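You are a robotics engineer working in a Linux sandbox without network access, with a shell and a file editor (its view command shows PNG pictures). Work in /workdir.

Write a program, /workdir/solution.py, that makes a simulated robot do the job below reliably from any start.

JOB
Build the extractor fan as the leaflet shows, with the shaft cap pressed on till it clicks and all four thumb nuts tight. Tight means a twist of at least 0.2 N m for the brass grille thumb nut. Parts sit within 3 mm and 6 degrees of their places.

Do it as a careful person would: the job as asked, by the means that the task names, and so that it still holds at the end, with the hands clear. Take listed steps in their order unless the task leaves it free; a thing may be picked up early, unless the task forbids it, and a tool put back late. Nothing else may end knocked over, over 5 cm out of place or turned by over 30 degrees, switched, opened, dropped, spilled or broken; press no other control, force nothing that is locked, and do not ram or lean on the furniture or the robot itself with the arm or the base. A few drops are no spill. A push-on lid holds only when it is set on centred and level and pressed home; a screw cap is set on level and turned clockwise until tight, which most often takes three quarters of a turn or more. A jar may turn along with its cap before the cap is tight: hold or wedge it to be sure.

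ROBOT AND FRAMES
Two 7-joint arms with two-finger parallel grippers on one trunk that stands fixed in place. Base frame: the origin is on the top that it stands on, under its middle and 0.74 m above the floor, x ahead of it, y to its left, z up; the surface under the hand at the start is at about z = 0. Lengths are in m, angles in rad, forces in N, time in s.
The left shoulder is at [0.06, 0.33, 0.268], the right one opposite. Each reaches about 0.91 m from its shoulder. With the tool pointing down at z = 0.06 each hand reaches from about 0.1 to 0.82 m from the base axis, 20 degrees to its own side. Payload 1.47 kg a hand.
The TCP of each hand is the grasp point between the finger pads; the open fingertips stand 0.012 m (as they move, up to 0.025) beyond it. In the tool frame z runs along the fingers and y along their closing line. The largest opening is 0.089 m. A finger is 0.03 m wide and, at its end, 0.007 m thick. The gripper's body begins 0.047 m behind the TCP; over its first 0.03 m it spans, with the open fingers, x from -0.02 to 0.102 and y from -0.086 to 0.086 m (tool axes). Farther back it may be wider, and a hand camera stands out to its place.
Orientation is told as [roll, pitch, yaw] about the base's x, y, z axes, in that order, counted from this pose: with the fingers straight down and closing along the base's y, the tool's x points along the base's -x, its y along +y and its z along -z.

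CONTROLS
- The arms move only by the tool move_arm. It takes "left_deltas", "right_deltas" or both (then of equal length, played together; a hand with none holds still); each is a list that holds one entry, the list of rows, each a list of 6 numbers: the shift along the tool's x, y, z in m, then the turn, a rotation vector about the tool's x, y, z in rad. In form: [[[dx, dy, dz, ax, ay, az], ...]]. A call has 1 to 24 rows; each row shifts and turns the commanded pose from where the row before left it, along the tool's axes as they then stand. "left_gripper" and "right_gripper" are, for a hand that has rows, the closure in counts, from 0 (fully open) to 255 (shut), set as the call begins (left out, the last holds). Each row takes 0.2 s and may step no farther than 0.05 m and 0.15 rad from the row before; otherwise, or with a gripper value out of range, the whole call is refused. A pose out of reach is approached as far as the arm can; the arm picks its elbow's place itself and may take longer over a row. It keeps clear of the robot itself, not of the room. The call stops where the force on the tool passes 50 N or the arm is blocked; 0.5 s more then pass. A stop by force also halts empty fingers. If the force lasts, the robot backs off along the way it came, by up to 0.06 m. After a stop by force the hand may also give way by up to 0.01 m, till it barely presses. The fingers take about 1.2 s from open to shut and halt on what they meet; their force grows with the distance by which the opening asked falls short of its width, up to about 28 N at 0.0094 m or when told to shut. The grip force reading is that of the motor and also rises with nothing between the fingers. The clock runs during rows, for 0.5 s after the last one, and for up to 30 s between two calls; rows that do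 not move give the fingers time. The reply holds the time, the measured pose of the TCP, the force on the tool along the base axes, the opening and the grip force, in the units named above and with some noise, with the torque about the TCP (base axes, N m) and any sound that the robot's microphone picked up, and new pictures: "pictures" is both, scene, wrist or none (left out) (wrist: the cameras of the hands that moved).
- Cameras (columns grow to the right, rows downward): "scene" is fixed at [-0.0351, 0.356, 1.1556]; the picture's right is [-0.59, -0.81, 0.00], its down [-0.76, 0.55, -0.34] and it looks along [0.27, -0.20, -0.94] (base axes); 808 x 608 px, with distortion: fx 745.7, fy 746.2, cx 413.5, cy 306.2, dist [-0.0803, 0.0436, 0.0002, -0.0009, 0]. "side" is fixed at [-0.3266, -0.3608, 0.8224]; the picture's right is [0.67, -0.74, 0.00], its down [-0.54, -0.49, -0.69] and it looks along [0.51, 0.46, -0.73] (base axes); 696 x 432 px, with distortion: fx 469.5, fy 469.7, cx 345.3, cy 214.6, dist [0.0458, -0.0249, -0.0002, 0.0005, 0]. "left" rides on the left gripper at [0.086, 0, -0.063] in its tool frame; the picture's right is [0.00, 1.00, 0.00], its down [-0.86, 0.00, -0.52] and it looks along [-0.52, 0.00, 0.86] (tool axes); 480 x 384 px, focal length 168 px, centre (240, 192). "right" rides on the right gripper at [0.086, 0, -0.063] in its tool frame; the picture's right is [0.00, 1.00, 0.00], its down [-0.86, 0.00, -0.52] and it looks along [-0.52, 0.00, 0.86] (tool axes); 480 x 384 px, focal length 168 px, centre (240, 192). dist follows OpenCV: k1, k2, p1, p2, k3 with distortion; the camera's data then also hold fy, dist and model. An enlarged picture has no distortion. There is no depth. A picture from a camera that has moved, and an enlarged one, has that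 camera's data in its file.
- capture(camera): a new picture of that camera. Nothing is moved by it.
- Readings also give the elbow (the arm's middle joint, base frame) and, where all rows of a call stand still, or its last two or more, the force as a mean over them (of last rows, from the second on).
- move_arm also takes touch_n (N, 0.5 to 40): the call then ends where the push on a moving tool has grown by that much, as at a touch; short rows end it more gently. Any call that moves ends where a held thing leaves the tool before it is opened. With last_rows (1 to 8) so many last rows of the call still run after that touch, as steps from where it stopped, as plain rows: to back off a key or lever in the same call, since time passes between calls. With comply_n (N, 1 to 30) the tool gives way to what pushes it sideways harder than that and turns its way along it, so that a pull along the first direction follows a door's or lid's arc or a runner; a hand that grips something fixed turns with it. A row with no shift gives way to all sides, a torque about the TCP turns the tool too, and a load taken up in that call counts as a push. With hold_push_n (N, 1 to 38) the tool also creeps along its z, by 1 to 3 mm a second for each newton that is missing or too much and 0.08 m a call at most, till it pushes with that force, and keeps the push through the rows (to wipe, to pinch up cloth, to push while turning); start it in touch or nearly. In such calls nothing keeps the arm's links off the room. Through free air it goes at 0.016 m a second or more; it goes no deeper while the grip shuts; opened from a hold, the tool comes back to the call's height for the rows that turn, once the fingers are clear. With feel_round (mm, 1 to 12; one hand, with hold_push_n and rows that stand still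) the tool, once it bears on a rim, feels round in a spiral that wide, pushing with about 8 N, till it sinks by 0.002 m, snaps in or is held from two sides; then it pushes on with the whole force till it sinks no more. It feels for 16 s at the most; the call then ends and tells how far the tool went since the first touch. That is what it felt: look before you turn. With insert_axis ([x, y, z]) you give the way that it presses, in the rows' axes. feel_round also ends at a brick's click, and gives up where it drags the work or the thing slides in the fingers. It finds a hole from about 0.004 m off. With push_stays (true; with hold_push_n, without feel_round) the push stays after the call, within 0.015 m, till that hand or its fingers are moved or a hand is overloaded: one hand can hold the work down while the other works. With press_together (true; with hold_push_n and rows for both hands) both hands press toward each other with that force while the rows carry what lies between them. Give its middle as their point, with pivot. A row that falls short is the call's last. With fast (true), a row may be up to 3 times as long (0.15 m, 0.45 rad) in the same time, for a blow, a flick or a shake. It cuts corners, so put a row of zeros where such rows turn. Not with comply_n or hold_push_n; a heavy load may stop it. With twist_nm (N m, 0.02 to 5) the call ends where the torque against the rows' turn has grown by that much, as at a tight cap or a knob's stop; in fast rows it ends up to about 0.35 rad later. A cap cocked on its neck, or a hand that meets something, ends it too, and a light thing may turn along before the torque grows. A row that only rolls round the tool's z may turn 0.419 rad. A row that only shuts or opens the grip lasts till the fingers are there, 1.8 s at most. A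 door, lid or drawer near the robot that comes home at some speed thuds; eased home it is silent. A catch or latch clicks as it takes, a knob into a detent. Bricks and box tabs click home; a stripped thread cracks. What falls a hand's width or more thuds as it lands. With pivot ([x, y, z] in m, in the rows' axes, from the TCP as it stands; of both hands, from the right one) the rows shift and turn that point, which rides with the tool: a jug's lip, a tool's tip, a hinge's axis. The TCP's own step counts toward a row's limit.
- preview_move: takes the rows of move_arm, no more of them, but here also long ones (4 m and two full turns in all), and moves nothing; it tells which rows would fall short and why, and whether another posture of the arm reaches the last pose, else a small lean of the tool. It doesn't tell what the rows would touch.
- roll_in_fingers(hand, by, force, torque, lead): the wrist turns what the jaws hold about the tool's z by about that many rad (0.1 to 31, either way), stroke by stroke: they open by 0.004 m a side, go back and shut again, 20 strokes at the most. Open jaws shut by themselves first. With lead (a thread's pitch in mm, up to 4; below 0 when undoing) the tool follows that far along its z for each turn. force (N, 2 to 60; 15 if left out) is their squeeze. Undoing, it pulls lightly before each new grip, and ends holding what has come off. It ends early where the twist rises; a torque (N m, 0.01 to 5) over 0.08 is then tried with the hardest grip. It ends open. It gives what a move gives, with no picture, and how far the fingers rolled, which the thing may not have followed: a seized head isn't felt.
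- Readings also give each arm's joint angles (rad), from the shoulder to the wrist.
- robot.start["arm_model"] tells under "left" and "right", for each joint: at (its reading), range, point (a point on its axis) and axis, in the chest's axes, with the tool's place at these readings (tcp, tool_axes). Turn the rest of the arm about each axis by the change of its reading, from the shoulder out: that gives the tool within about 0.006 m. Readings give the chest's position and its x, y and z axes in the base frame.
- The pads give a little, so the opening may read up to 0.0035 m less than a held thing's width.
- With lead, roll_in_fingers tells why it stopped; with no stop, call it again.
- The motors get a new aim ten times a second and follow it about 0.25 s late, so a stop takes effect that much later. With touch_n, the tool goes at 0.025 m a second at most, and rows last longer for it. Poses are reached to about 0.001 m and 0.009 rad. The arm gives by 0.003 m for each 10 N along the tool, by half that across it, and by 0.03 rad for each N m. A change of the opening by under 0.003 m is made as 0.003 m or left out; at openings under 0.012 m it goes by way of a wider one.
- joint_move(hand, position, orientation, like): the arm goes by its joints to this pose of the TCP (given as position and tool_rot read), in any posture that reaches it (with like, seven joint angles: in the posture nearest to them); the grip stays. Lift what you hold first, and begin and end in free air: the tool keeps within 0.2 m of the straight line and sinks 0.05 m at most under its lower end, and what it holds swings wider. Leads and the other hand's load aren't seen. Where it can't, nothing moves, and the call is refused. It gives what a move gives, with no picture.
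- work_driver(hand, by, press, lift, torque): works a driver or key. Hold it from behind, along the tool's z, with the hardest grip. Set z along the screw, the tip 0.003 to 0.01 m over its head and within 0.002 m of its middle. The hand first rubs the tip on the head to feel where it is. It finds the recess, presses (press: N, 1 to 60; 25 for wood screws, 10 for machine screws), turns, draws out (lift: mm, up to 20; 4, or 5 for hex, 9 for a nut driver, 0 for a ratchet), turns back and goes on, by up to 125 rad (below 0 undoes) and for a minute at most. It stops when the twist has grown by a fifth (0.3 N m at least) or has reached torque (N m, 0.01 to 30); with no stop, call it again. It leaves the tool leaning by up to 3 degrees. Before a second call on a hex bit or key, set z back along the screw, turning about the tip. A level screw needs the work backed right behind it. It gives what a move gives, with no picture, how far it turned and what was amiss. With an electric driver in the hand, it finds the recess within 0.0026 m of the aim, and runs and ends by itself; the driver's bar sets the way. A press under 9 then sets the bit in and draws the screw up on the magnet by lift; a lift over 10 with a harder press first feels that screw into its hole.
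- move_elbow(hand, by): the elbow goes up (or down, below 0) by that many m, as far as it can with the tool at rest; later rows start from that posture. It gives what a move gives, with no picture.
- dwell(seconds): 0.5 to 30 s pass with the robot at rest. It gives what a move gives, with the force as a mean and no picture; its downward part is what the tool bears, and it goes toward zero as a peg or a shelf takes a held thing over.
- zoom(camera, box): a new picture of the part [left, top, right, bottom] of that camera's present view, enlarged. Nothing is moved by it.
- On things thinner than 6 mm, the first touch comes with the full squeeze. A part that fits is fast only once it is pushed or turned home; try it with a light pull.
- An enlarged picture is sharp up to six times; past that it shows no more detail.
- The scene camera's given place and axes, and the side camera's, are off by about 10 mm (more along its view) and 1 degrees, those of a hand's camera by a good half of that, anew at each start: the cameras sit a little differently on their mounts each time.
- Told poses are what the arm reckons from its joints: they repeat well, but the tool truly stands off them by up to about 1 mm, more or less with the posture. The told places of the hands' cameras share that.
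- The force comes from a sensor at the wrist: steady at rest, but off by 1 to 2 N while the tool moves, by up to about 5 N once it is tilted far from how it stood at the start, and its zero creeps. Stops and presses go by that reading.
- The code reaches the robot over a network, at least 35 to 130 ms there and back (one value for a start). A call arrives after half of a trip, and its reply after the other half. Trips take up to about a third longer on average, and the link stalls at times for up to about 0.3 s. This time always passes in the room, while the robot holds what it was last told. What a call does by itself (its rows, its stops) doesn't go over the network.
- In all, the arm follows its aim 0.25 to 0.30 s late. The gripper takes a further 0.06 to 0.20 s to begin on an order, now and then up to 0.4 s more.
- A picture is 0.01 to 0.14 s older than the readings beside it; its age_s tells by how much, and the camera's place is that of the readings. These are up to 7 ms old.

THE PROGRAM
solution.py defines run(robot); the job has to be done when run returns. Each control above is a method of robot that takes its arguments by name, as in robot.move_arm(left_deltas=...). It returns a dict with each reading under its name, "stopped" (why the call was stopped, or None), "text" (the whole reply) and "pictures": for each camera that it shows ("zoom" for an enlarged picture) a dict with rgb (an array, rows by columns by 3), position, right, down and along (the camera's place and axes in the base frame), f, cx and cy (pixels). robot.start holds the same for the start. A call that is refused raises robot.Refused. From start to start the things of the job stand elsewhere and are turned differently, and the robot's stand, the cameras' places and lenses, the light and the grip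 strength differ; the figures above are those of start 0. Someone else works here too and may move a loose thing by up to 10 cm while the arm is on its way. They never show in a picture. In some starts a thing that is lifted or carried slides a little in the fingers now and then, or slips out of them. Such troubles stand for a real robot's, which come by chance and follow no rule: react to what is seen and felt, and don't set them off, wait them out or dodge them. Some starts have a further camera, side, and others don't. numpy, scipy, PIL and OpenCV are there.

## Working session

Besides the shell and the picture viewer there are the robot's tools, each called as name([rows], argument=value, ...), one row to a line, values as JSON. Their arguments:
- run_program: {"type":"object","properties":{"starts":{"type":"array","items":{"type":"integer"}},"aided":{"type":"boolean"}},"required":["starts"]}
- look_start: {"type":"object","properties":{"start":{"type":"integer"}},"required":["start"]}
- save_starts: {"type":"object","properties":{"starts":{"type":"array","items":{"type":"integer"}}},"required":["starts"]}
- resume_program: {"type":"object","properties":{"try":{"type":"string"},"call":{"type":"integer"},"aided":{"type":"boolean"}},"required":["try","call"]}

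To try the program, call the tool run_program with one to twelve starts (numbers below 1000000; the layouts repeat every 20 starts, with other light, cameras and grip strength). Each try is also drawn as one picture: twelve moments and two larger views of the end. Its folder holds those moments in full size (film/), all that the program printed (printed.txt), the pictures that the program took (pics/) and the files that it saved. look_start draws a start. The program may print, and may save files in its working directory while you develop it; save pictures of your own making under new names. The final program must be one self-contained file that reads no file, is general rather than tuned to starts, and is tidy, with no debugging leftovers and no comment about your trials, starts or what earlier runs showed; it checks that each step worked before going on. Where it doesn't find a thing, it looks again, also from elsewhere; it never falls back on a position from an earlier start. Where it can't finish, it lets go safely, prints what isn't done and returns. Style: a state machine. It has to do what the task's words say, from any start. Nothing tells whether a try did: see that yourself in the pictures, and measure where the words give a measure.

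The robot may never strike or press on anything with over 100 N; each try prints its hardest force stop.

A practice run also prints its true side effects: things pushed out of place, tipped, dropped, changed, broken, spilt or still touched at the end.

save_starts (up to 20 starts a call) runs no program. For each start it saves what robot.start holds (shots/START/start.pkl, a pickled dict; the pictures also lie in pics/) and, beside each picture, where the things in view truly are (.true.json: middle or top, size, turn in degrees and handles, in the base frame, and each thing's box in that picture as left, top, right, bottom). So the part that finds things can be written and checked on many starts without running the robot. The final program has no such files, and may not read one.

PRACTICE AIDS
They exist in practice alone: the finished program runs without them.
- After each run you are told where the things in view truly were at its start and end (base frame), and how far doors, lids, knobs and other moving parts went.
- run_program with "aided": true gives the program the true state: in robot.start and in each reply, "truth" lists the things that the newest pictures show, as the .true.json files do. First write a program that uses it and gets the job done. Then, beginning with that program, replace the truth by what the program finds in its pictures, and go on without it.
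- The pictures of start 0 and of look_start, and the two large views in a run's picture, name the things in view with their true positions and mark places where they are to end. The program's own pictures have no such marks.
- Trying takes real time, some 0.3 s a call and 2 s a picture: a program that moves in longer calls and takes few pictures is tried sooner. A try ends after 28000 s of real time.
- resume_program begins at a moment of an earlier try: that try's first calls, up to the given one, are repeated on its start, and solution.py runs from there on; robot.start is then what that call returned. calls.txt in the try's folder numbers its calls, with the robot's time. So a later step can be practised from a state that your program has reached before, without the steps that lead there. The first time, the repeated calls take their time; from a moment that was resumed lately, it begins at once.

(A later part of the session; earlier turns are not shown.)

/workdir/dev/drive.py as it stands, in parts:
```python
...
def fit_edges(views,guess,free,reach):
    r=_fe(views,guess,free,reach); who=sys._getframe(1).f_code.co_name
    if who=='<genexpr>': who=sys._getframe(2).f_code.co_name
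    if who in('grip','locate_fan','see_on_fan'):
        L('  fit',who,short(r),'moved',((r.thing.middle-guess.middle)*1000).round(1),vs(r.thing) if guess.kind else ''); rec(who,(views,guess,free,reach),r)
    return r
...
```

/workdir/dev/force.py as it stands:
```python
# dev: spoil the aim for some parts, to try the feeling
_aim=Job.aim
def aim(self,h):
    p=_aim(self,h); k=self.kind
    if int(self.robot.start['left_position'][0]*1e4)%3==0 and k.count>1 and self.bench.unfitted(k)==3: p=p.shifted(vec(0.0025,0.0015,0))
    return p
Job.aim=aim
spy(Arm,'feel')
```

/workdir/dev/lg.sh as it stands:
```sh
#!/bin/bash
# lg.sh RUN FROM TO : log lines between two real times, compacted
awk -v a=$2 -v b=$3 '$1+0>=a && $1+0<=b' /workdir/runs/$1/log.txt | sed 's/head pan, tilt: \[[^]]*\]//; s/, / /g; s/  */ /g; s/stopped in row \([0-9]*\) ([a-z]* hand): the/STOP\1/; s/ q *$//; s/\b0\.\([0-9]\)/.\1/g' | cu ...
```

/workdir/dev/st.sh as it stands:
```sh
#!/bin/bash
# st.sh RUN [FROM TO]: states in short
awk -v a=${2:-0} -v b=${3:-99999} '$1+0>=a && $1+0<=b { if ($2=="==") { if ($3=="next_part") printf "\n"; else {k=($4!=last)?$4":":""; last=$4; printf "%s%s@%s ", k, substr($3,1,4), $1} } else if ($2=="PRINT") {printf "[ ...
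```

```bash
cd /workdir
for s in 65 77; do echo == $s; grep "fit locate_fan thing\|== next_part" runs/021_start$s/log.txt | head -60 | sed 's/fit locate_fan thing//; s/t0.00//; s/moved.*//; s/== next_part/\n/; s/t=.*//; s/  */ /g; s/0\.\([0-9]\)/.\1/g' | tr -d '\n' | sed 's/ \([a-z]\{3,\}\)/\n\1/g' | cut -c1-300 | head -8; echo; done; grep -l "feel" runs/021*/log.txt; grep -h "  feel" -B1 runs/021*/log.txt | grep -v "^--" | sed 's/head pan, tilt: \[[^]]*\]//; s/, / /g; s/  */ /g; s/\b0\.\([0-9]\)/.\1/g' | grep -v " feel " | cut -c1-230
```

```text
== 65
 313  None  357 
flap  397 
grommet  432 
grommet  474 
grommet  525 
grommet  578 
motor  1786 
impeller  1940 

== 77
 333  None  378 
flap  456 
grommet  640 
grommet  723 
grommet  968 
grommet  1011 
motor  1804 
impeller  1878 

runs/021_start65/log.txt
runs/021_start66/log.txt
runs/021_start69/log.txt
runs/021_start71/log.txt
runs/021_start76/log.txt
runs/021_start77/log.txt
 2108 #696 798.1 mo r [.3825 .1776 .179] [-.003 -.015 -3.103] F [-1.0 -.7 2.5] T .0 w .0128 q the right tool went since the first touch: [-.0027 .0042 -.0463] stopped in row 2 (right hand): it sank and bears again or is held from 
 2448 #771 897.7 mo l [.3903 .1685 .145] [.019 .021 .03] F [.6 .3 .0] T -.01 w .0128 q the left tool went since the first touch: [.0002 -.0031 -.0807]
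 2679 #824 968.1 mo l [.2673 .0523 .2221] [-.009 -.016 -.004] F [1.0 1.5 7.2] T .0 w .0125 q the left tool went since the first touch: [-.004 -.0031 -.0035]
 2798 #838 996.7 mo l [.2734 .0589 .1787] [-.014 .092 -.012] F [.6 1.3 1.4] T .0 w .012 q the left tool went since the first touch: [-.0009 .0052 -.0446] stopped in row 2 (left hand): it sank and bears again or is held from two si
 3166 #912 1101.4 mo l [.2763 .0428 .1452] [-.012 .155 -1.044] F [.6 .5 -.4] T .0 w .012 q the left tool went since the first touch: [.0026 -.0034 -.08]
 3560 #1086 1281.7 mo l [.2667 .1598 .1495] [-.002 -.005 -.827] F [.2 .7 -.4] T -.01 w .012 q the left tool went since the first touch: [.002 -.0029 -.0803]
 5158 #1684 2209.8 mo r [.3847 .0571 .2215] [.014 .005 -.721] F [.4 1.7 9.0] T -.01 w .012 q the right tool went since the first touch: [-.0056 -.0001 -.0004]
 5234 #1699 2228.6 mo r [.3957 .0573 .2082] [.0 .071 -.719] F [-.4 -.1 .4] T -.03 w .012 q the right tool went since the first touch: [.0009 .0018 -.0142] stopped in row 2 (right hand): it sank and bears again or is held from two 
 5725 #1813 2399.7 mo l [.39 .0502 .1418] [-.014 .025 -2.972] F [-1.1 .6 -1.2] T -.02 w .012 q the left tool went since the first touch: [-.003 -.0025 -.0806]
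 5909 #1864 2459.4 mo r [.3311 .1088 .1652] [.011 -.04 -1.586] F [-.5 -.5 1.2] T -.01 w .0339 q the right tool went since the first touch: [-.0012 -.0032 -.0192] stopped in row 2 (right hand): it sank and bears again or is held fr
 6087 #1912 2514.1 mo r [.3928 .1639 .1756] [-.005 .035 -1.578] F [-1.5 -.3 1.1] T -.03 w .0237 q the right tool went since the first touch: [-.0008 -.0048 -.0075] stopped in row 2 (right hand): it sank and bears again or is held 
 610 #220 281.3 mo l [.2213 .0514 .1042] [.004 -.004 -1.569] F [.2 .2 .6] T .0 w .0147 q the left tool went since the first touch: [-.0031 -.0009 -.0744] stopped in row 2 (left hand): it sank and bears again or is held from two si
 1613 #537 724.4 mo l [.2207 .052 .143] [-.002 -.009 -1.562] F [-.1 .4 -.1] T .0 w .012 q the left tool went since the first touch: [-.0029 -.0012 -.0797]
 2479 #741 1031.6 mo l [.221 .052 .1714] [.011 .042 -1.838] F [.2 .1 .0] T .01 w .0237 q the left tool went since the first touch: [-.0017 -.0019 -.0072] stopped in row 2 (left hand): it sank and bears again or is held from two si
 673 #258 309.9 mo l [.2231 .0529 .1709] [-.014 -.012 -.004] F [-.6 -.1 .8] T -.02 w .0156 q the left tool went since the first touch: [-.0033 -.0001 -.0084] stopped in row 2 (left hand): it sank and bears again or is held from tw
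 1723 #604 737.7 mo l [.222 .0519 .143] [.003 -.004 1.559] F [-.7 -.1 .0] T -.04 w .0129 q the left tool went since the first touch: [-.0044 .0001 -.0799]
 512 #187 204.1 mo l [.2205 -.048 .1039] [.021 .0 -2.086] F [-.3 -.2 .4] T .0 w .0148 q the left tool went since the first touch: [-.0031 -.0004 -.0761] stopped in row 2 (left hand): it sank and bears again or is held from two sid
 2494 #808 994.3 mo l [.2189 -.0546 .1731] [-.007 -.154 1.103] F [.1 -.4 .6] T -.04 w .0237 q the left tool went since the first touch: [-.0026 -.0008 -.0073] stopped in row 2 (left hand): it sank and bears again or is held from t
 707 #266 297.2 mo l [.2788 .11 .1759] [-.024 -.014 -1.049] F [-1.7 -2.1 10.2] T .01 w .0119 q the left tool went since the first touch: [.0038 .0062 -.0028]
 796 #279 319.4 mo l [.2716 .1016 .1045] [-.014 -.012 -1.052] F [-.5 1.0 .6] T .01 w .0148 q the left tool went since the first touch: [-.0038 -.002 -.074] stopped in row 2 (left hand): it sank and bears again or is held from two 
 1770 #604 712.9 mo l [.272 .101 .1429] [.002 -.007 -1.574] F [-.1 -.1 -.4] T .0 w .013 q the left tool went since the first touch: [-.0035 -.0012 -.08]
 2545 #815 996.6 mo l [.2712 .1028 .1712] [-.002 -.016 -1.33] F [.1 -.8 .3] T .02 w .0241 q the left tool went since the first touch: [-.0032 -.0009 -.0072] stopped in row 2 (left hand): it sank and bears again or is held from two
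 2069 #635 771.5 mo l [.3368 .2204 .1453] [.031 -.01 .548] F [-.4 .6 -.2] T .02 w .0124 q the left tool went since the first touch: [.0003 -.0033 -.0803]
 2315 #688 839.5 mo l [.222 .1076 .1783] [.005 .01 .552] F [-.4 2.2 1.6] T .01 w .012 q the left tool went since the first touch: [-.0015 .0055 -.0473] stopped in row 2 (left hand): it sank and bears again or is held from two side
 2763 #768 946.7 mo l [.2195 .1027 .1782] [.0 -.021 .553] F [-.6 1.7 1.4] T .03 w .012 q the left tool went since the first touch: [-.0037 .0035 -.0473] stopped in row 2 (left hand): it sank and bears again or is held from two sid
 3206 #876 1100.1 mo l [.2269 .0948 .1449] [.023 .009 .054] F [-.8 .1 -.2] T .03 w .0124 q the left tool went since the first touch: [.0029 -.0016 -.08]
 3690 #966 1290.5 mo r [.2177 .2136 .148] [-.019 -.066 -1.138] F [-.7 -.2 .5] T .0 w .012 q the right tool went since the first touch: [.0057 -.0023 -.0814]
```

```bash
cd /workdir && sed -i "s/who in('grip','locate_fan','see_on_fan')/who in('grip','locate_fan','see_on_fan','fit_from')/" dev/drive.py; dev/st.sh 021_start65 570 1800 900; dev/lg.sh 021_start65 578 960 175 | grep -v "fit_held\|touch " | cut -d' ' -f2- | sed 's/ T [^ ]* / /' | awk 'NR>8' | head -75
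```

```text
motor:chec@577 
impeller:find@578 appr@581 grip@583 appr@591 find@595 appr@601 grip@603 fit@618 chec@772 [CHECK: the impeller is not in its place] reco@778 find@779 appr@793 grip@796 fit@811 chec@1001 [CHECK: the impeller sits askew] find@1003 appr@1004 grip@1006 fit@1020 chec@1183 pres@1185 chec@1339 [CHECK: the impeller sits askew] find@1341 appr@1343 appr@1352 grip@1358 fit@1373 chec@1422 pres@1424 chec@1492 pres@1494 chec@1554 pres@1555 chec@1618 pres@1620 chec@1708 pres@1709 chec@1785 
cap:find@1786 appr@1790 grip@1792 fit@1800 

583 pick left impeller[ .4614 -.0399 .009 ] t0.00 y-.00 pitch .0 pinch [ 0. 0. 19.8] True
583 == grip impeller t=311.7 call=275
584 #276 313.1 mo l [.4608 -.0407 .1498] [-.002 -.002 .0] F [.4 .6 -.2] w .0384
590 #277 316.7 mo l [.4602 -.0391 .0741] [.0 -.002 -.002] F [.5 .1 -.3] w .0384
591 fit grip impeller[ .4622 -.0397 .009 ] t0.00 y0.02 s0.20 moved [.9 .2 0. ] err[ 34.2 -59.9 .1] tilt 0/0
591 #279 317.8 mo l [.4628 -.0398 .1507] [.002 .002 .0] F [.3 .4 -.3] w .0384
591 == approach impeller t=317.8 call=279
593 recognise impeller [ .4671 -.0401 .009 ] impeller[.4296 .0206 .009 ] t0.00 y0.90 s0.90 err[1.8 .4 .1] tilt 0/0
593 refit left impeller[ .4614 -.0399 .009 ] t0.00 y-.00 -> impeller[.4296 .0206 .009 ] t0.00 y0.90
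595 recognise impeller [ .4672 -.0402 .009 ] None 
595 refit left impeller[ .4614 -.0399 .009 ] t0.00 y-.00 -> None
595 == find impeller t=317.8 call=282
601 #283 324.0 jo l [.4426 .0072 .1483] [.0 -.152 2.353] F [.6 .5 -.1] w .0384 q [.7 .3 -.0 1.9 -.0 1.1 -.1]
601 pick left impeller[.4296 .0206 .009 ] t0.00 y0.90 pitch .15 pinch [-0. -0. 19.8] True
601 == approach impeller t=324.0 call=283
602 refit left impeller[.4296 .0206 .009 ] t0.00 y0.90 -> impeller[.4296 .0201 .0092] t0.01 y0.90
603 pick left impeller[.4296 .0201 .0092] t0.01 y0.90 pitch .15 pinch [ 0. 0. 19.8] True
603 == grip impeller t=324.0 call=285
604 #286 325.6 mo l [.4414 .0086 .1492] [.002 -.143 2.36] F [.9 .8 -.1] w .0384
607 #287 329.2 mo l [.4342 .0164 .0744] [.002 -.145 2.36] F [.9 .5 -.2] w .0384
607 fit grip impeller[.4295 .0202 .0093] t0.01 y0.90 s0.84 moved [-.1 .1 .1] err[1.6 .1 .4] tilt 0/0
609 #289 331.0 mo l [.4316 .0182 .0496] [-.007 -.141 2.353] F [.4 .3 .1] w .0384
613 #290 332.1 mo l [.4315 .0183 .0494] [-.007 -.143 2.353] F [.4 .7 .2] w .0259
615 #291 332.9 mo l [.4432 -.0029 .0522] [-.005 -.134 2.361] F [.7 .2 -.2] w .0259
617 #292 334.7 mo l [.4441 -.0021 .2225] [.0 -.143 2.36] F [.5 .8 -.2] w .0259
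618 in hand True [-.1 -.4 .2] [-.2 -.5 -.6] err[1.5 .1 .2] tilt 0/0
618 == fit impeller t=334.7 call=293
622 #294 337.3 jo l [.295 .1382 .2212] [-.005 -.138 2.48] F [.6 1.0 -.5] w .0259 q [.7 -.4 .0 2.5 .0 1.3 .0]
622 in hand True [ .4 -.3 -0. ] [-.1 .3 .3] err[1.8 .3 .9] tilt 0/0
623 fit locate_fan motor[.3311 .1103 .0449] t0.00 y-.01 s0.80 moved [-.3 0. 0. ] err[ 1.3 .3 -1.2] tilt 0/0
625 #297 339.4 mo l [.3327 .1087 .2218] [.001 -.148 2.478] F [.6 .6 -.4] w .0259
627 #298 340.4 mo l [.332 .1082 .1756] [-.007 -.15 2.48] F [.5 1.0 .0] w .0259
627 in hand True [-.2 .1 -.3] [-.2 0. .1] err[1.4 .6 .6] tilt 0/1
627 fit locate_fan motor[.331 .1104 .0451] t0.00 y-.01 s0.79 moved [.1 0. 0. ] err[ 1.2 .4 -1. ] tilt 0/0
629 #300 341.7 mo l [.3325 .1079 .1684] [-.004 -.141 2.48] F [.6 .8 -.2] w .0259
634 #301 343.1 mo l [.3334 .1079 .1577] [-.004 -.143 2.48] F [.4 .4 -.8] w .0259 q STOP4 force on the tool changed by as much as was asked; the commanded pose now li
640 #302 344.3 mo l [.3334 .1079 .1577] [-.004 -.143 2.48] F [.2 .5 -1.6] w .0259
648 #303 345.4 mo l [.3335 .1078 .1577] [-.004 -.143 2.48] F [-1.9 2.2 4.5] w .0259
655 #304 346.6 mo l [.3339 .1075 .1572] [-.004 -.14 2.48] F [-1.4 1.8 8.9] w .0259
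662 #305 347.8 mo l [.3343 .107 .1565] [-.004 -.14 2.48] F [-2.2 2.3 10.1] w .0259
668 #306 349.0 mo l [.3343 .1069 .1564] [-.005 -.138 2.48] F [-.4 2.6 11.1] w .0259
674 #307 350.2 mo l [.3342 .1069 .156] [-.005 -.134 2.48] F [.5 1.7 11.8] w .0259
680 #308 351.4 mo l [.3343 .1071 .1557] [-.002 -.136 2.48] F [-1.1 .3 12.2] w .0259
687 #309 352.6 mo l [.3343 .107 .1553] [-.005 -.135 2.48] F [-.2 1.9 13.9] w .0259
693 #310 353.8 mo l [.3345 .1069 .155] [-.005 -.135 2.48] F [-.1 2.2 14.3] w .0259
699 #311 354.9 mo l [.3353 .1066 .1543] [-.001 -.134 2.48] F [-1.1 .5 15.2] w .0259
706 #312 356.1 mo l [.3352 .1068 .1542] [-.004 -.142 2.48] F [.8 1.3 -2.5] w .0259
706 push left .1522 17 -> .1543
707 in hand True [-2.8 .1 -0. ] [ .1 -7. -.4] err[1.8 .6 .5] tilt 7/8
714 #314 357.3 mo l [.3351 .1068 .1541] [-.004 -.143 2.48] F [-.2 1.4 .0] w .0259 q STOP1 force on the tool changed by as much as was asked; the commanded pose now li
719 #315 358.5 mo l [.3351 .1068 .1541] [-.004 -.143 2.48] F [.2 1.2 .0] w .0259
725 #316 359.6 mo l [.3352 .1067 .1541] [-.003 -.145 2.48] F [-2.4 3.5 7.0] w .0259
731 #317 360.8 mo l [.3356 .1064 .1538] [-.003 -.143 2.48] F [-3.0 3.8 10.2] w .0259
738 #318 362.0 mo l [.3358 .106 .1536] [-.003 -.141 2.48] F [-2.1 2.7 11.7] w .0259
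744 #319 363.2 mo l [.3359 .1058 .1534] [-.005 -.138 2.48] F [-.1 2.6 13.1] w .0259
749 #320 364.4 mo l [.3362 .1054 .1529] [-.005 -.136 2.48] F [-.4 2.9 14.0] w .0259
755 #321 365.6 mo l [.3362 .1054 .1529] [-.005 -.136 2.48] F [-.1 2.3 14.7] w .0259
762 #322 366.7 mo l [.3362 .1054 .1528] [-.005 -.135 2.48] F [-1.2 3.0 16.9] w .0259
768 #323 367.9 mo l [.3363 .1054 .1528] [-.004 -.14 2.48] F [.5 1.0 .2] w .0259
768 push left .1498 17 -> .1528
771 #324 369.1 mo l [.3364 .1053 .1528] [-.005 -.149 2.48] F [.6 .9 .2] w .0381
772 #325 370.9 mo l [.3363 .1047 .2161] [-.007 -.149 2.48] F [.7 .4 -.1] w .0381
772 == check impeller t=370.9 call=325
772 fit see_on_fan impeller[.3308 .1107 .0868] t0.03 y1.08 s0.39 moved [-.2 .7 -.3] err[ -1. 3. -27.1] tilt 2/16
773 fit see_on_fan impeller[.3313 .1109 .0921] t0.01 y1.07 s0.39 moved [ .2 .4 -1. ] err[ -.5 2.7 -21.8] tilt 0/16
773 fit see_on_fan impeller[.3307 .1114 .1007] t0.01 y1.05 s0.45 moved [-.3 .9 1.5] err[ -1. 3.2 -13.2] tilt 1/16
773 fit see_on_fan impeller[.3314 .1097 .1105] t0.04 y1.07 s0.55 moved [ .9 -.7 5.4] err[ .2 1.6 -3.4] tilt 2/16
773 fit see_on_fan impeller[.3313 .1099 .1114] t0.06 y1.06 s0.57 moved [ 1. -.6 .3] err[ .3 1.7 -2.5] tilt 3/16
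773 see_on_fan left [<<run_path>.Thing object at 0x7f2cf9ec60b0> <<run_path>.Th -> None
774 #327 372.9 jo l [.3318 .1103 .2536] [-.004 .0 3.142] F [.4 .3 -.5] w .0381 q [.7 -.4 .0 2.4 .0 1.2 .7]
775 fit see_on_fan impeller[.3303 .1096 .0879] t0.01 y1.01 s0.30 moved [-.7 -.7 .8] err[ -1.5 1.6 -26. ] tilt 0/16
775 fit see_on_fan impeller[.3296 .1107 .0967] t0.01 y1.04 s0.41 moved [-1.4 .4 3.6] err[ -2.2 2.7 -17.2] tilt 0/16
775 fit see_on_fan impeller[.3302 .1103 .1007] t0.02 y1.04 s0.44 moved [-.6 -0. 1.6] err[ -1.4 2.3 -13.2] tilt 1/16
775 fit see_on_fan impeller[.331 .111 .1047] t0.02 y1.05 s0.46 moved [ .1 .3 -.4] err[-.6 2.6 -9.2] tilt 1/16
775 fit see_on_fan impeller[.3324 .1103 .1141] t0.04 y1.08 s0.54 moved [ 1.8 -.3 3. ] err[1. 2. .2] tilt 2/16
```

```bash
cd /workdir && f(){ dev/lg.sh $1 $2 $3 175 | grep "==\|in hand\|see_on_fan [lr]\|PRINT\|push\|locate_fan\|refit" | grep -v "Thing obj.*None" | sed 's/\[<<run.*-> /-> /; s/(impel.*-> /-> /; s/ call=.*//' | cut -c1-125; }; f 021_start65 796 1500 | grep -v "== appr\|== find\|== fit"; echo; f 021_start77 1011 1500 | grep -v "== appr\|== find\|== fit" | head -44
```

```text
 796 refit left impeller[.3305 .112 .1148] t0.28 y0.17 -> impeller[.3306 .1117 .1143] t0.28 y0.17
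 796 == grip impeller t=385.2
 811 in hand True [-.6 .8 -.3] [ .1 -1. .2] err[.8 .2 .1] tilt 15/15
 821 in hand True [ 6.9 -.2 -.6] [-.6 18.5 -5.6] err[ .9 -.4 -.7] tilt 19/19
 829 fit locate_fan motor[.3308 .1103 .0451] t0.00 y-.02 s0.33 moved [-.2 -.2 0. ] err[ .9 30.3 -80. ] tilt 0/22
 841 in hand True [ .2 -.4 -1.1] [-.4 -1.6 -3.4] err[.9 .7 .1] tilt 2/1
 841 fit locate_fan motor[.3312 .1104 .0451] t0.00 y-.00 s0.36 moved [ .2 -.1 0. ] err[ 2.4 -7.6 -17. ] tilt 0/7
 889 push left .1543 17 -> .1538
 938 push left .1507 17 -> .1530
 940 in hand True [ 2.5 -.3 -1.5] [-.8 3.9 -5.1] err[.2 .9 1.2] tilt 4/4
 993 push left .1480 17 -> .1530
 1001 == check impeller t=438.6
 1003 fit locate_fan motor[.3306 .111 .0451] t0.00 y-.03 s0.35 moved [-.5 .5 0. ] err[-.3 -8. -2. ] tilt 0/2
 1003 see_on_fan left -> impeller[.3326 .1166 .1131] t0.05 y0.29
 1003 PRINT CHECK: the impeller sits askew
 1006 refit left impeller[.3326 .1166 .1131] t0.05 y0.29 -> impeller[.3328 .1184 .1146] t0.08 y0.29
 1006 == grip impeller t=440.8
 1020 in hand True [-.8 .5 .1] [-.3 -.7 0. ] err[.9 .2 .5] tilt 3/3
 1030 in hand True [ 6.1 -.3 -1. ] [ 1.5 14.4 -5.3] err[.8 .3 .2] tilt 15/14
 1038 fit locate_fan motor[.3316 .1115 .0451] t0.00 y-.00 s0.34 moved [.6 1.1 0. ] err[ -6.2 32.5 -75. ] tilt 0/24
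 1048 in hand True [-.5 -.3 -.1] [-.1 -.4 -1.2] err[.5 .6 .9] tilt 0/0
 1048 fit locate_fan motor[.3299 .1113 .0451] t0.00 y-.01 s0.32 moved [-1.1 .9 0. ] err[ 2. -1.7 -23. ] tilt 0/6
 1124 push left .1531 17 -> .1556
 1124 in hand True [-0. .1 .4] [-.1 .4 -.1] err[.5 1. .7] tilt 0/0
 1179 push left .1503 17 -> .1556
 1183 == check impeller t=486.0
 1185 fit locate_fan motor[.3305 .1098 .0451] t0.00 y-.02 s0.38 moved [-.5 -.6 0. ] err[ 1.6 -4.2 -3. ] tilt 0/3
 1185 see_on_fan left -> impeller[.3311 .1126 .1149] t0.00 y0.63
 1185 == press impeller t=486.0
 1335 push left .1342 41 .1397 -> .1406
 1339 == check impeller t=520.5
 1341 fit locate_fan motor[.3303 .1105 .0451] t0.00 y-.03 s0.35 moved [-.7 .1 0. ] err[ 1.5 -2.5 -3. ] tilt 0/3
 1341 see_on_fan left -> impeller[.3302 .1134 .0897] t0.05 y0.63
 1341 PRINT CHECK: the impeller sits askew
 1346 refit left impeller[.3302 .1134 .0897] t0.05 y0.63 -> impeller[.3301 .1133 .0896] t0.05 y0.63
 1357 refit left impeller[.3301 .1133 .0896] t0.05 y0.63 -> impeller[.3302 .1132 .09 ] t0.05 y0.63
 1358 == grip impeller t=531.8
 1373 in hand True [-1. -0. .4] [ .6 -1.9 .9] err[.9 .2 .3] tilt 1/1
 1381 in hand True [ 9.5 .1 -1.8] [-1.3 22.9 2.2] err[ 1.2 -.5 .9] tilt 24/32
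 1388 fit locate_fan motor[.3309 .1106 .0451] t0.00 y-.01 s0.29 moved [-.1 .2 0. ] err[-33. -2.4 -97. ] tilt 0/33
 1403 in hand True [ 2. .3 -0. ] [.6 5.9 3. ] err[ 1.2 -.3 1.3] tilt 6/8
 1403 fit locate_fan motor[.3304 .1104 .0451] t0.00 y-.01 s0.31 moved [-.6 -.1 0. ] err[ 3.6 -.6 -47. ] tilt 0/6
 1418 in hand True [ .5 .1 -.3] [ .9 1.3 -.2] err[.2 .2 1.2] tilt 2/3
 1422 == check impeller t=554.2
 1424 fit locate_fan motor[.3278 .1104 .0455] t0.00 y0.04 s0.44 moved [-1.5 1.1 0. ] err[ 1.9 -1.6 -2.6] tilt 0/3
 1424 see_on_fan left -> impeller[.3277 .1113 .09 ] t0.01 y0.41
 1424 == press impeller t=554.2
 1489 push left .1346 41 .1401 -> .1414
 1492 == check impeller t=575.7
 1494 fit locate_fan motor[.3277 .1106 .0455] t0.00 y0.03 s0.47 moved [-1.6 1.3 0. ] err[ .8 -.4 -2.6] tilt 0/3
 1494 see_on_fan left -> impeller[.3278 .1107 .0899] t0.05 y0.41
 1494 == press impeller t=575.7

 1011 see_on_fan left (motor[.2795 .1606 .0448] t0.00 y1.57) -> motor[.2796 .1601 .0456] t0.00 y1.58
 1011 == next_part motor t=469.5
 1016 refit left impeller[.4091 .0104 .009 ] t0.00 y0.90 -> impeller[.4097 .0107 .009 ] t0.00 y0.90
 1016 == grip impeller t=473.9
 1026 in hand True [-1. .2 -.8] [ .3 -.1 .2] err[.2 1.1 .8] tilt 1/0
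 1029 in hand True [ .4 -.1 .8] [-.1 -.1 .1] err[.1 .8 .3] tilt 0/1
 1030 fit locate_fan motor[.2797 .1598 .0451] t0.00 y1.57 s0.79 moved [-0. -.2 0. ] err[-.3 1. -1. ] tilt 0/0
 1033 in hand True [-0. -0. -.3] [ .1 -0. 0. ] err[-.1 .8 .2] tilt 0/0
 1033 fit locate_fan motor[.2797 .1598 .0452] t0.00 y1.58 s0.74 moved [-.1 -.1 0. ] err[-.3 .9 -.9] tilt 0/0
 1116 push left .1524 17 -> .1539
 1117 in hand True [ 2. -.1 -.5] [.3 5.8 .3] err[.2 .8 .3] tilt 6/6
 1189 push left .1498 17 -> .1525
 1194 == check impeller t=521.8
 1196 fit locate_fan motor[.2796 .1595 .0449] t0.00 y1.58 s0.69 moved [-.2 -.1 0. ] err[-.4 .7 -1.2] tilt 0/0
 1196 see_on_fan left -> impeller[.2802 .1599 .1124] t0.15 y1.05
 1196 PRINT CHECK: the impeller sits askew
 1200 refit left impeller[.2802 .1599 .1124] t0.15 y1.05 -> impeller[.2798 .1606 .1133] t0.19 y1.06
 1201 == grip impeller t=524.1
 1218 in hand True [ 0. .1 -0. ] [ .1 -0. .4] err[-.5 1.2 -.2] tilt 10/10
 1228 in hand True [ 7.1 -.2 -1.5] [ .1 17.7 .4] err[.1 .8 .3] tilt 18/19
 1236 fit locate_fan motor[.2803 .1584 .0449] t0.00 y1.58 s0.38 moved [ .7 -1.1 0. ] err[ -5.7 29.5 -78.2] tilt 0/23
 1248 in hand True [-.2 0. -0. ] [-.1 .4 -.5] err[.2 .9 .7] tilt 1/1
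 1248 fit locate_fan motor[.2796 .1591 .0449] t0.00 y1.59 s0.38 moved [-.1 -.4 0. ] err[ .6 -6.7 -15.2] tilt 0/7
 1322 push left .1539 17 -> .1543
 1375 push left .1517 17 -> .1543
 1376 in hand True [-.1 -0. -.3] [ .3 -.5 .2] err[-.3 .9 1. ] tilt 1/0
 1436 push left .1494 17 -> .1546
 1440 == check impeller t=581.0
 1442 fit locate_fan motor[.2794 .1601 .0449] t0.00 y1.60 s0.40 moved [-.2 .6 0. ] err[-1.6 -4.8 -2.2] tilt 0/2
 1442 see_on_fan left -> impeller[.2813 .1638 .1138] t0.01 y1.05
 1442 PRINT CHECK: the impeller sits askew
 1445 refit left impeller[.2813 .1638 .1138] t0.01 y1.05 -> impeller[.2811 .1646 .1145] t0.00 y1.05
 1445 == grip impeller t=583.2
 1460 in hand True [-.2 .2 .3] [ 0. -.3 -0. ] err[.3 .6 .5] tilt 0/0
 1467 in hand True [ 6.5 .4 -1.7] [-.8 15.4 3.4] err[-.4 1.3 .5] tilt 16/16
 1474 fit locate_fan motor[.2794 .1606 .0449] t0.00 y1.58 s0.36 moved [-.2 1.1 0. ] err[ -9.6 32.8 -75.2] tilt 0/24
 1483 in hand True [ 0. .3 -.4] [.2 .9 .4] err[.5 1.2 .8] tilt 1/1
 1484 fit locate_fan motor[.2792 .1602 .0449] t0.00 y1.58 s0.37 moved [-.4 .7 0. ] err[ .2 -.7 -22.2] tilt 0/4
```

```bash
cd /workdir && grep -h "out of reach" runs/021*/log.txt | sed 's/.*approached as far as the arm can: //; s/[0-9]\+/N/g' | cut -c1-90 | sort | uniq -c; for s in 60 61 62 66 71 77; do grep -B3 "!!.*out of its reach" runs/021_start$s/log.txt | grep "#" | tail -2 | sed 's/head pan, tilt: \[[^]]*\]//; s/, / /g; s/  */ /g; s/\b0\.\([0-9]\)/.\1/g; s/F \[[^]]*\] T [^ ]*//; s/left hand out of reach approached as far as the arm can: //;s/right hand out of reach approached as far as the arm can: //' | cut -c1-190 | sed "s/^/$s/"; done; echo; for s in 60 62 65; do grep -B2 -A0 "!!.*held thing" runs/021_start$s/log.txt | grep "#" | sed 's/head pan, tilt: \[[^]]*\]//; s/, / /g; s/  */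 /g; s/\b0\.\([0-9]\)/.\1/g; s/F \[[^]]*\] T [^ ]*//' | cut -c1-130| sed "s/^/$s/"; done
```

```text
      9 row N (row N: the arm would meet the other arm; s
    115 row N (row N: the arm would meet the other arm; sho
      3 row N (row N: the arm would meet the other arm; shor
      7 row N (row N: the arm would meet the robot's body; 
     21 row N (row N: the arm would meet the robot's body; s
60 1472 #581 688.3 mo l [.2227 .2684 .215] [.007 -.003 -.265]  w .0124 q row 1 (row 1: the arm would meet the robot's body; s
61 820 #368 417.6 mo l [.2291 .2633 .2074] [-.002 -.003 -.501]  w .0116 q row 2 (row 2: the arm would meet the robot's body; s
61 882 #392 452.5 mo l [.2292 .2636 .209] [.0 -.004 -.517]  w .0111 q row 2 (row 2: the arm would meet the robot's body; s
62 682 #248 320.5 mo r [.1367 .2215 .0524] [.0 .0 .523]  w .0281 q 
62 683 #250 321.6 mo r [.1368 .2215 .0527] [.0 .0 .523]  w .0281 q row 1 (row 1: the arm would meet the robot's body; 
66 3206 #862 1312.5 mo r [.0749 -.1855 .0302] [.0 .302 1.571]  w .0237 q 
66 3209 #863 1314.6 mo r [.0756 -.1856 .12] [.0 .302 1.571]  w .0237 q row 3 (row 3: the arm would meet the robot's body; 
71 3353 #941 1329.3 mo l [.17 -.3725 .0627] [-.005 .302 .522]  w .0372 q 
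71 3354 #943 1330.5 mo l [.1665 -.3736 .0532] [-.005 .302 .522]  w .0372 q row 3 (row 3: the arm would meet the robot's body; s
77 2985 #816 1009.4 mo l [.1946 .3917 .0806] [.002 .298 .52]  w .0124 q 
77 2987 #817 1010.4 mo l [.1947 .3913 .122] [.002 .298 .518]  w .0124 q row 2 (row 2: the arm would meet the robot's body; s

60 873 #341 396.4 jo l [.3527 .3501 .2454] [-.047 .056 1.435]  w .01 q [-.3 -.7 .1 2.6 .2 1.2 -1.9] heard: thud stopped (left hand):
60 909 #361 420.3 mo l [.385 .3568 .0533] [.004 .002 2.81]  w .0439 q 
60 912 #362 421.9 mo l [.3852 .3547 .2154] [-.003 -.002 2.821]  w .0168 q stopped in row 5 (left hand): the held thing left the tool
62 1887 #611 781.8 mo r [.4634 -.3195 .0407] [.002 .0 2.784]  w .0341 q 
62 1890 #612 783.4 mo r [.463 -.3192 .213] [.002 .002 2.784]  w .0013 q heard: thud stopped in row 5 (right hand): the held thing le
62 2735 #769 1085.3 jo r [.2927 .1117 .2222] [-.002 .016 -1.325]  w .0 q [1.1 .1 -.0 1.9 .0 1.1 -.7] stopped (right hand): the held 
65 1803 #598 685.6 jo l [.4579 .4763 .4773] [-.057 -.071 1.037]  w .04 q [-.3 -.2 -.0 1.5 -.0 1.7 -2.5]
65 1807 #599 689.4 jo r [.4112 -.1694 .2513] [.014 .004 -2.831]  w .0 q [.4 -.3 .0 2.3 -.0 1.2 .1] heard: thud stopped (right hand):
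```

```bash
cd /workdir && dev/st.sh 021_start60 0 9999 1700 | tail -n +6; grep -n "== screw" runs/021_start60/log.txt | head -4
```

```text
find@788 appr@792 grip@798 fit@809 chec@839 
motor:find@841 appr@845 grip@850 fit@868 [FIT: the left arm was stopped on its way: stopped ] reco@873 find@878 appr@891 grip@897 [GRIP: the left hand was stopped: stopped in row 5 ] reco@912 find@917 appr@947 grip@951 fit@965 chec@986 
impeller:find@987 appr@990 grip@992 appr@1000 find@1006 appr@1009 grip@1011 fit@1022 chec@1067 pres@1069 chec@1179 
cap:find@1180 appr@1194 grip@1203 fit@1217 chec@1242 pres@1243 chec@1296 
sleeve:find@1297 appr@1300 grip@1304 fit@1316 chec@1389 
find@1390 appr@1393 grip@1396 fit@1411 chec@1438 
find@1439 appr@1444 grip@1446 fit@1458 [FIT: the left hand was stopped: the pose is out of] reco@1472 set_@1474 find@1492 appr@1493 grip@1495 fit@1509 chec@1574 
find@1575 appr@1578 grip@1581 fit@1593 chec@1666 
grille:find@1667 appr@1672 grip@1673 fit@1685 chec@1759 
nut:find@1760 appr@1763 grip@1764 fit@1773 chec@1790 scre@1791 chec@2128 
find@2129 appr@2132 grip@2133 fit@2145 chec@2161 scre@2162 chec@2478 
find@2479 appr@2488 grip@2491 fit@2501 chec@2519 scre@2520 [SCREW: the nut does not get tight] reco@3138 chec@3140 scre@3142 [SCREW: there is no way to get at the nut] reco@3144 chec@3148 scre@3149 [SCREW: there is no way to get at the nut] reco@3151 chec@3155 scre@3156 [SCREW: there is no way to get at the nut] reco@3159 chec@3164 scre@3165 [SCREW: there is no way to get at the nut] reco@3167 chec@3171 scre@3172 [SCREW: there is no way to get at the nut] reco@3174 chec@3178 scre@3179 [SCREW: there is no way to get at the nut] reco@3181 chec@3185 scre@3187 [SCREW: there is no way to get at the nut] with@3189 [Not fitted: nut x2] 

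865: 1791 == screw nut t=844.0 call=710
961: 2162 == screw nut t=959.8 call=765
1058: 2520 == screw nut t=1085.7 call=821
1313: 3142 == screw nut t=1290.6 call=952
```

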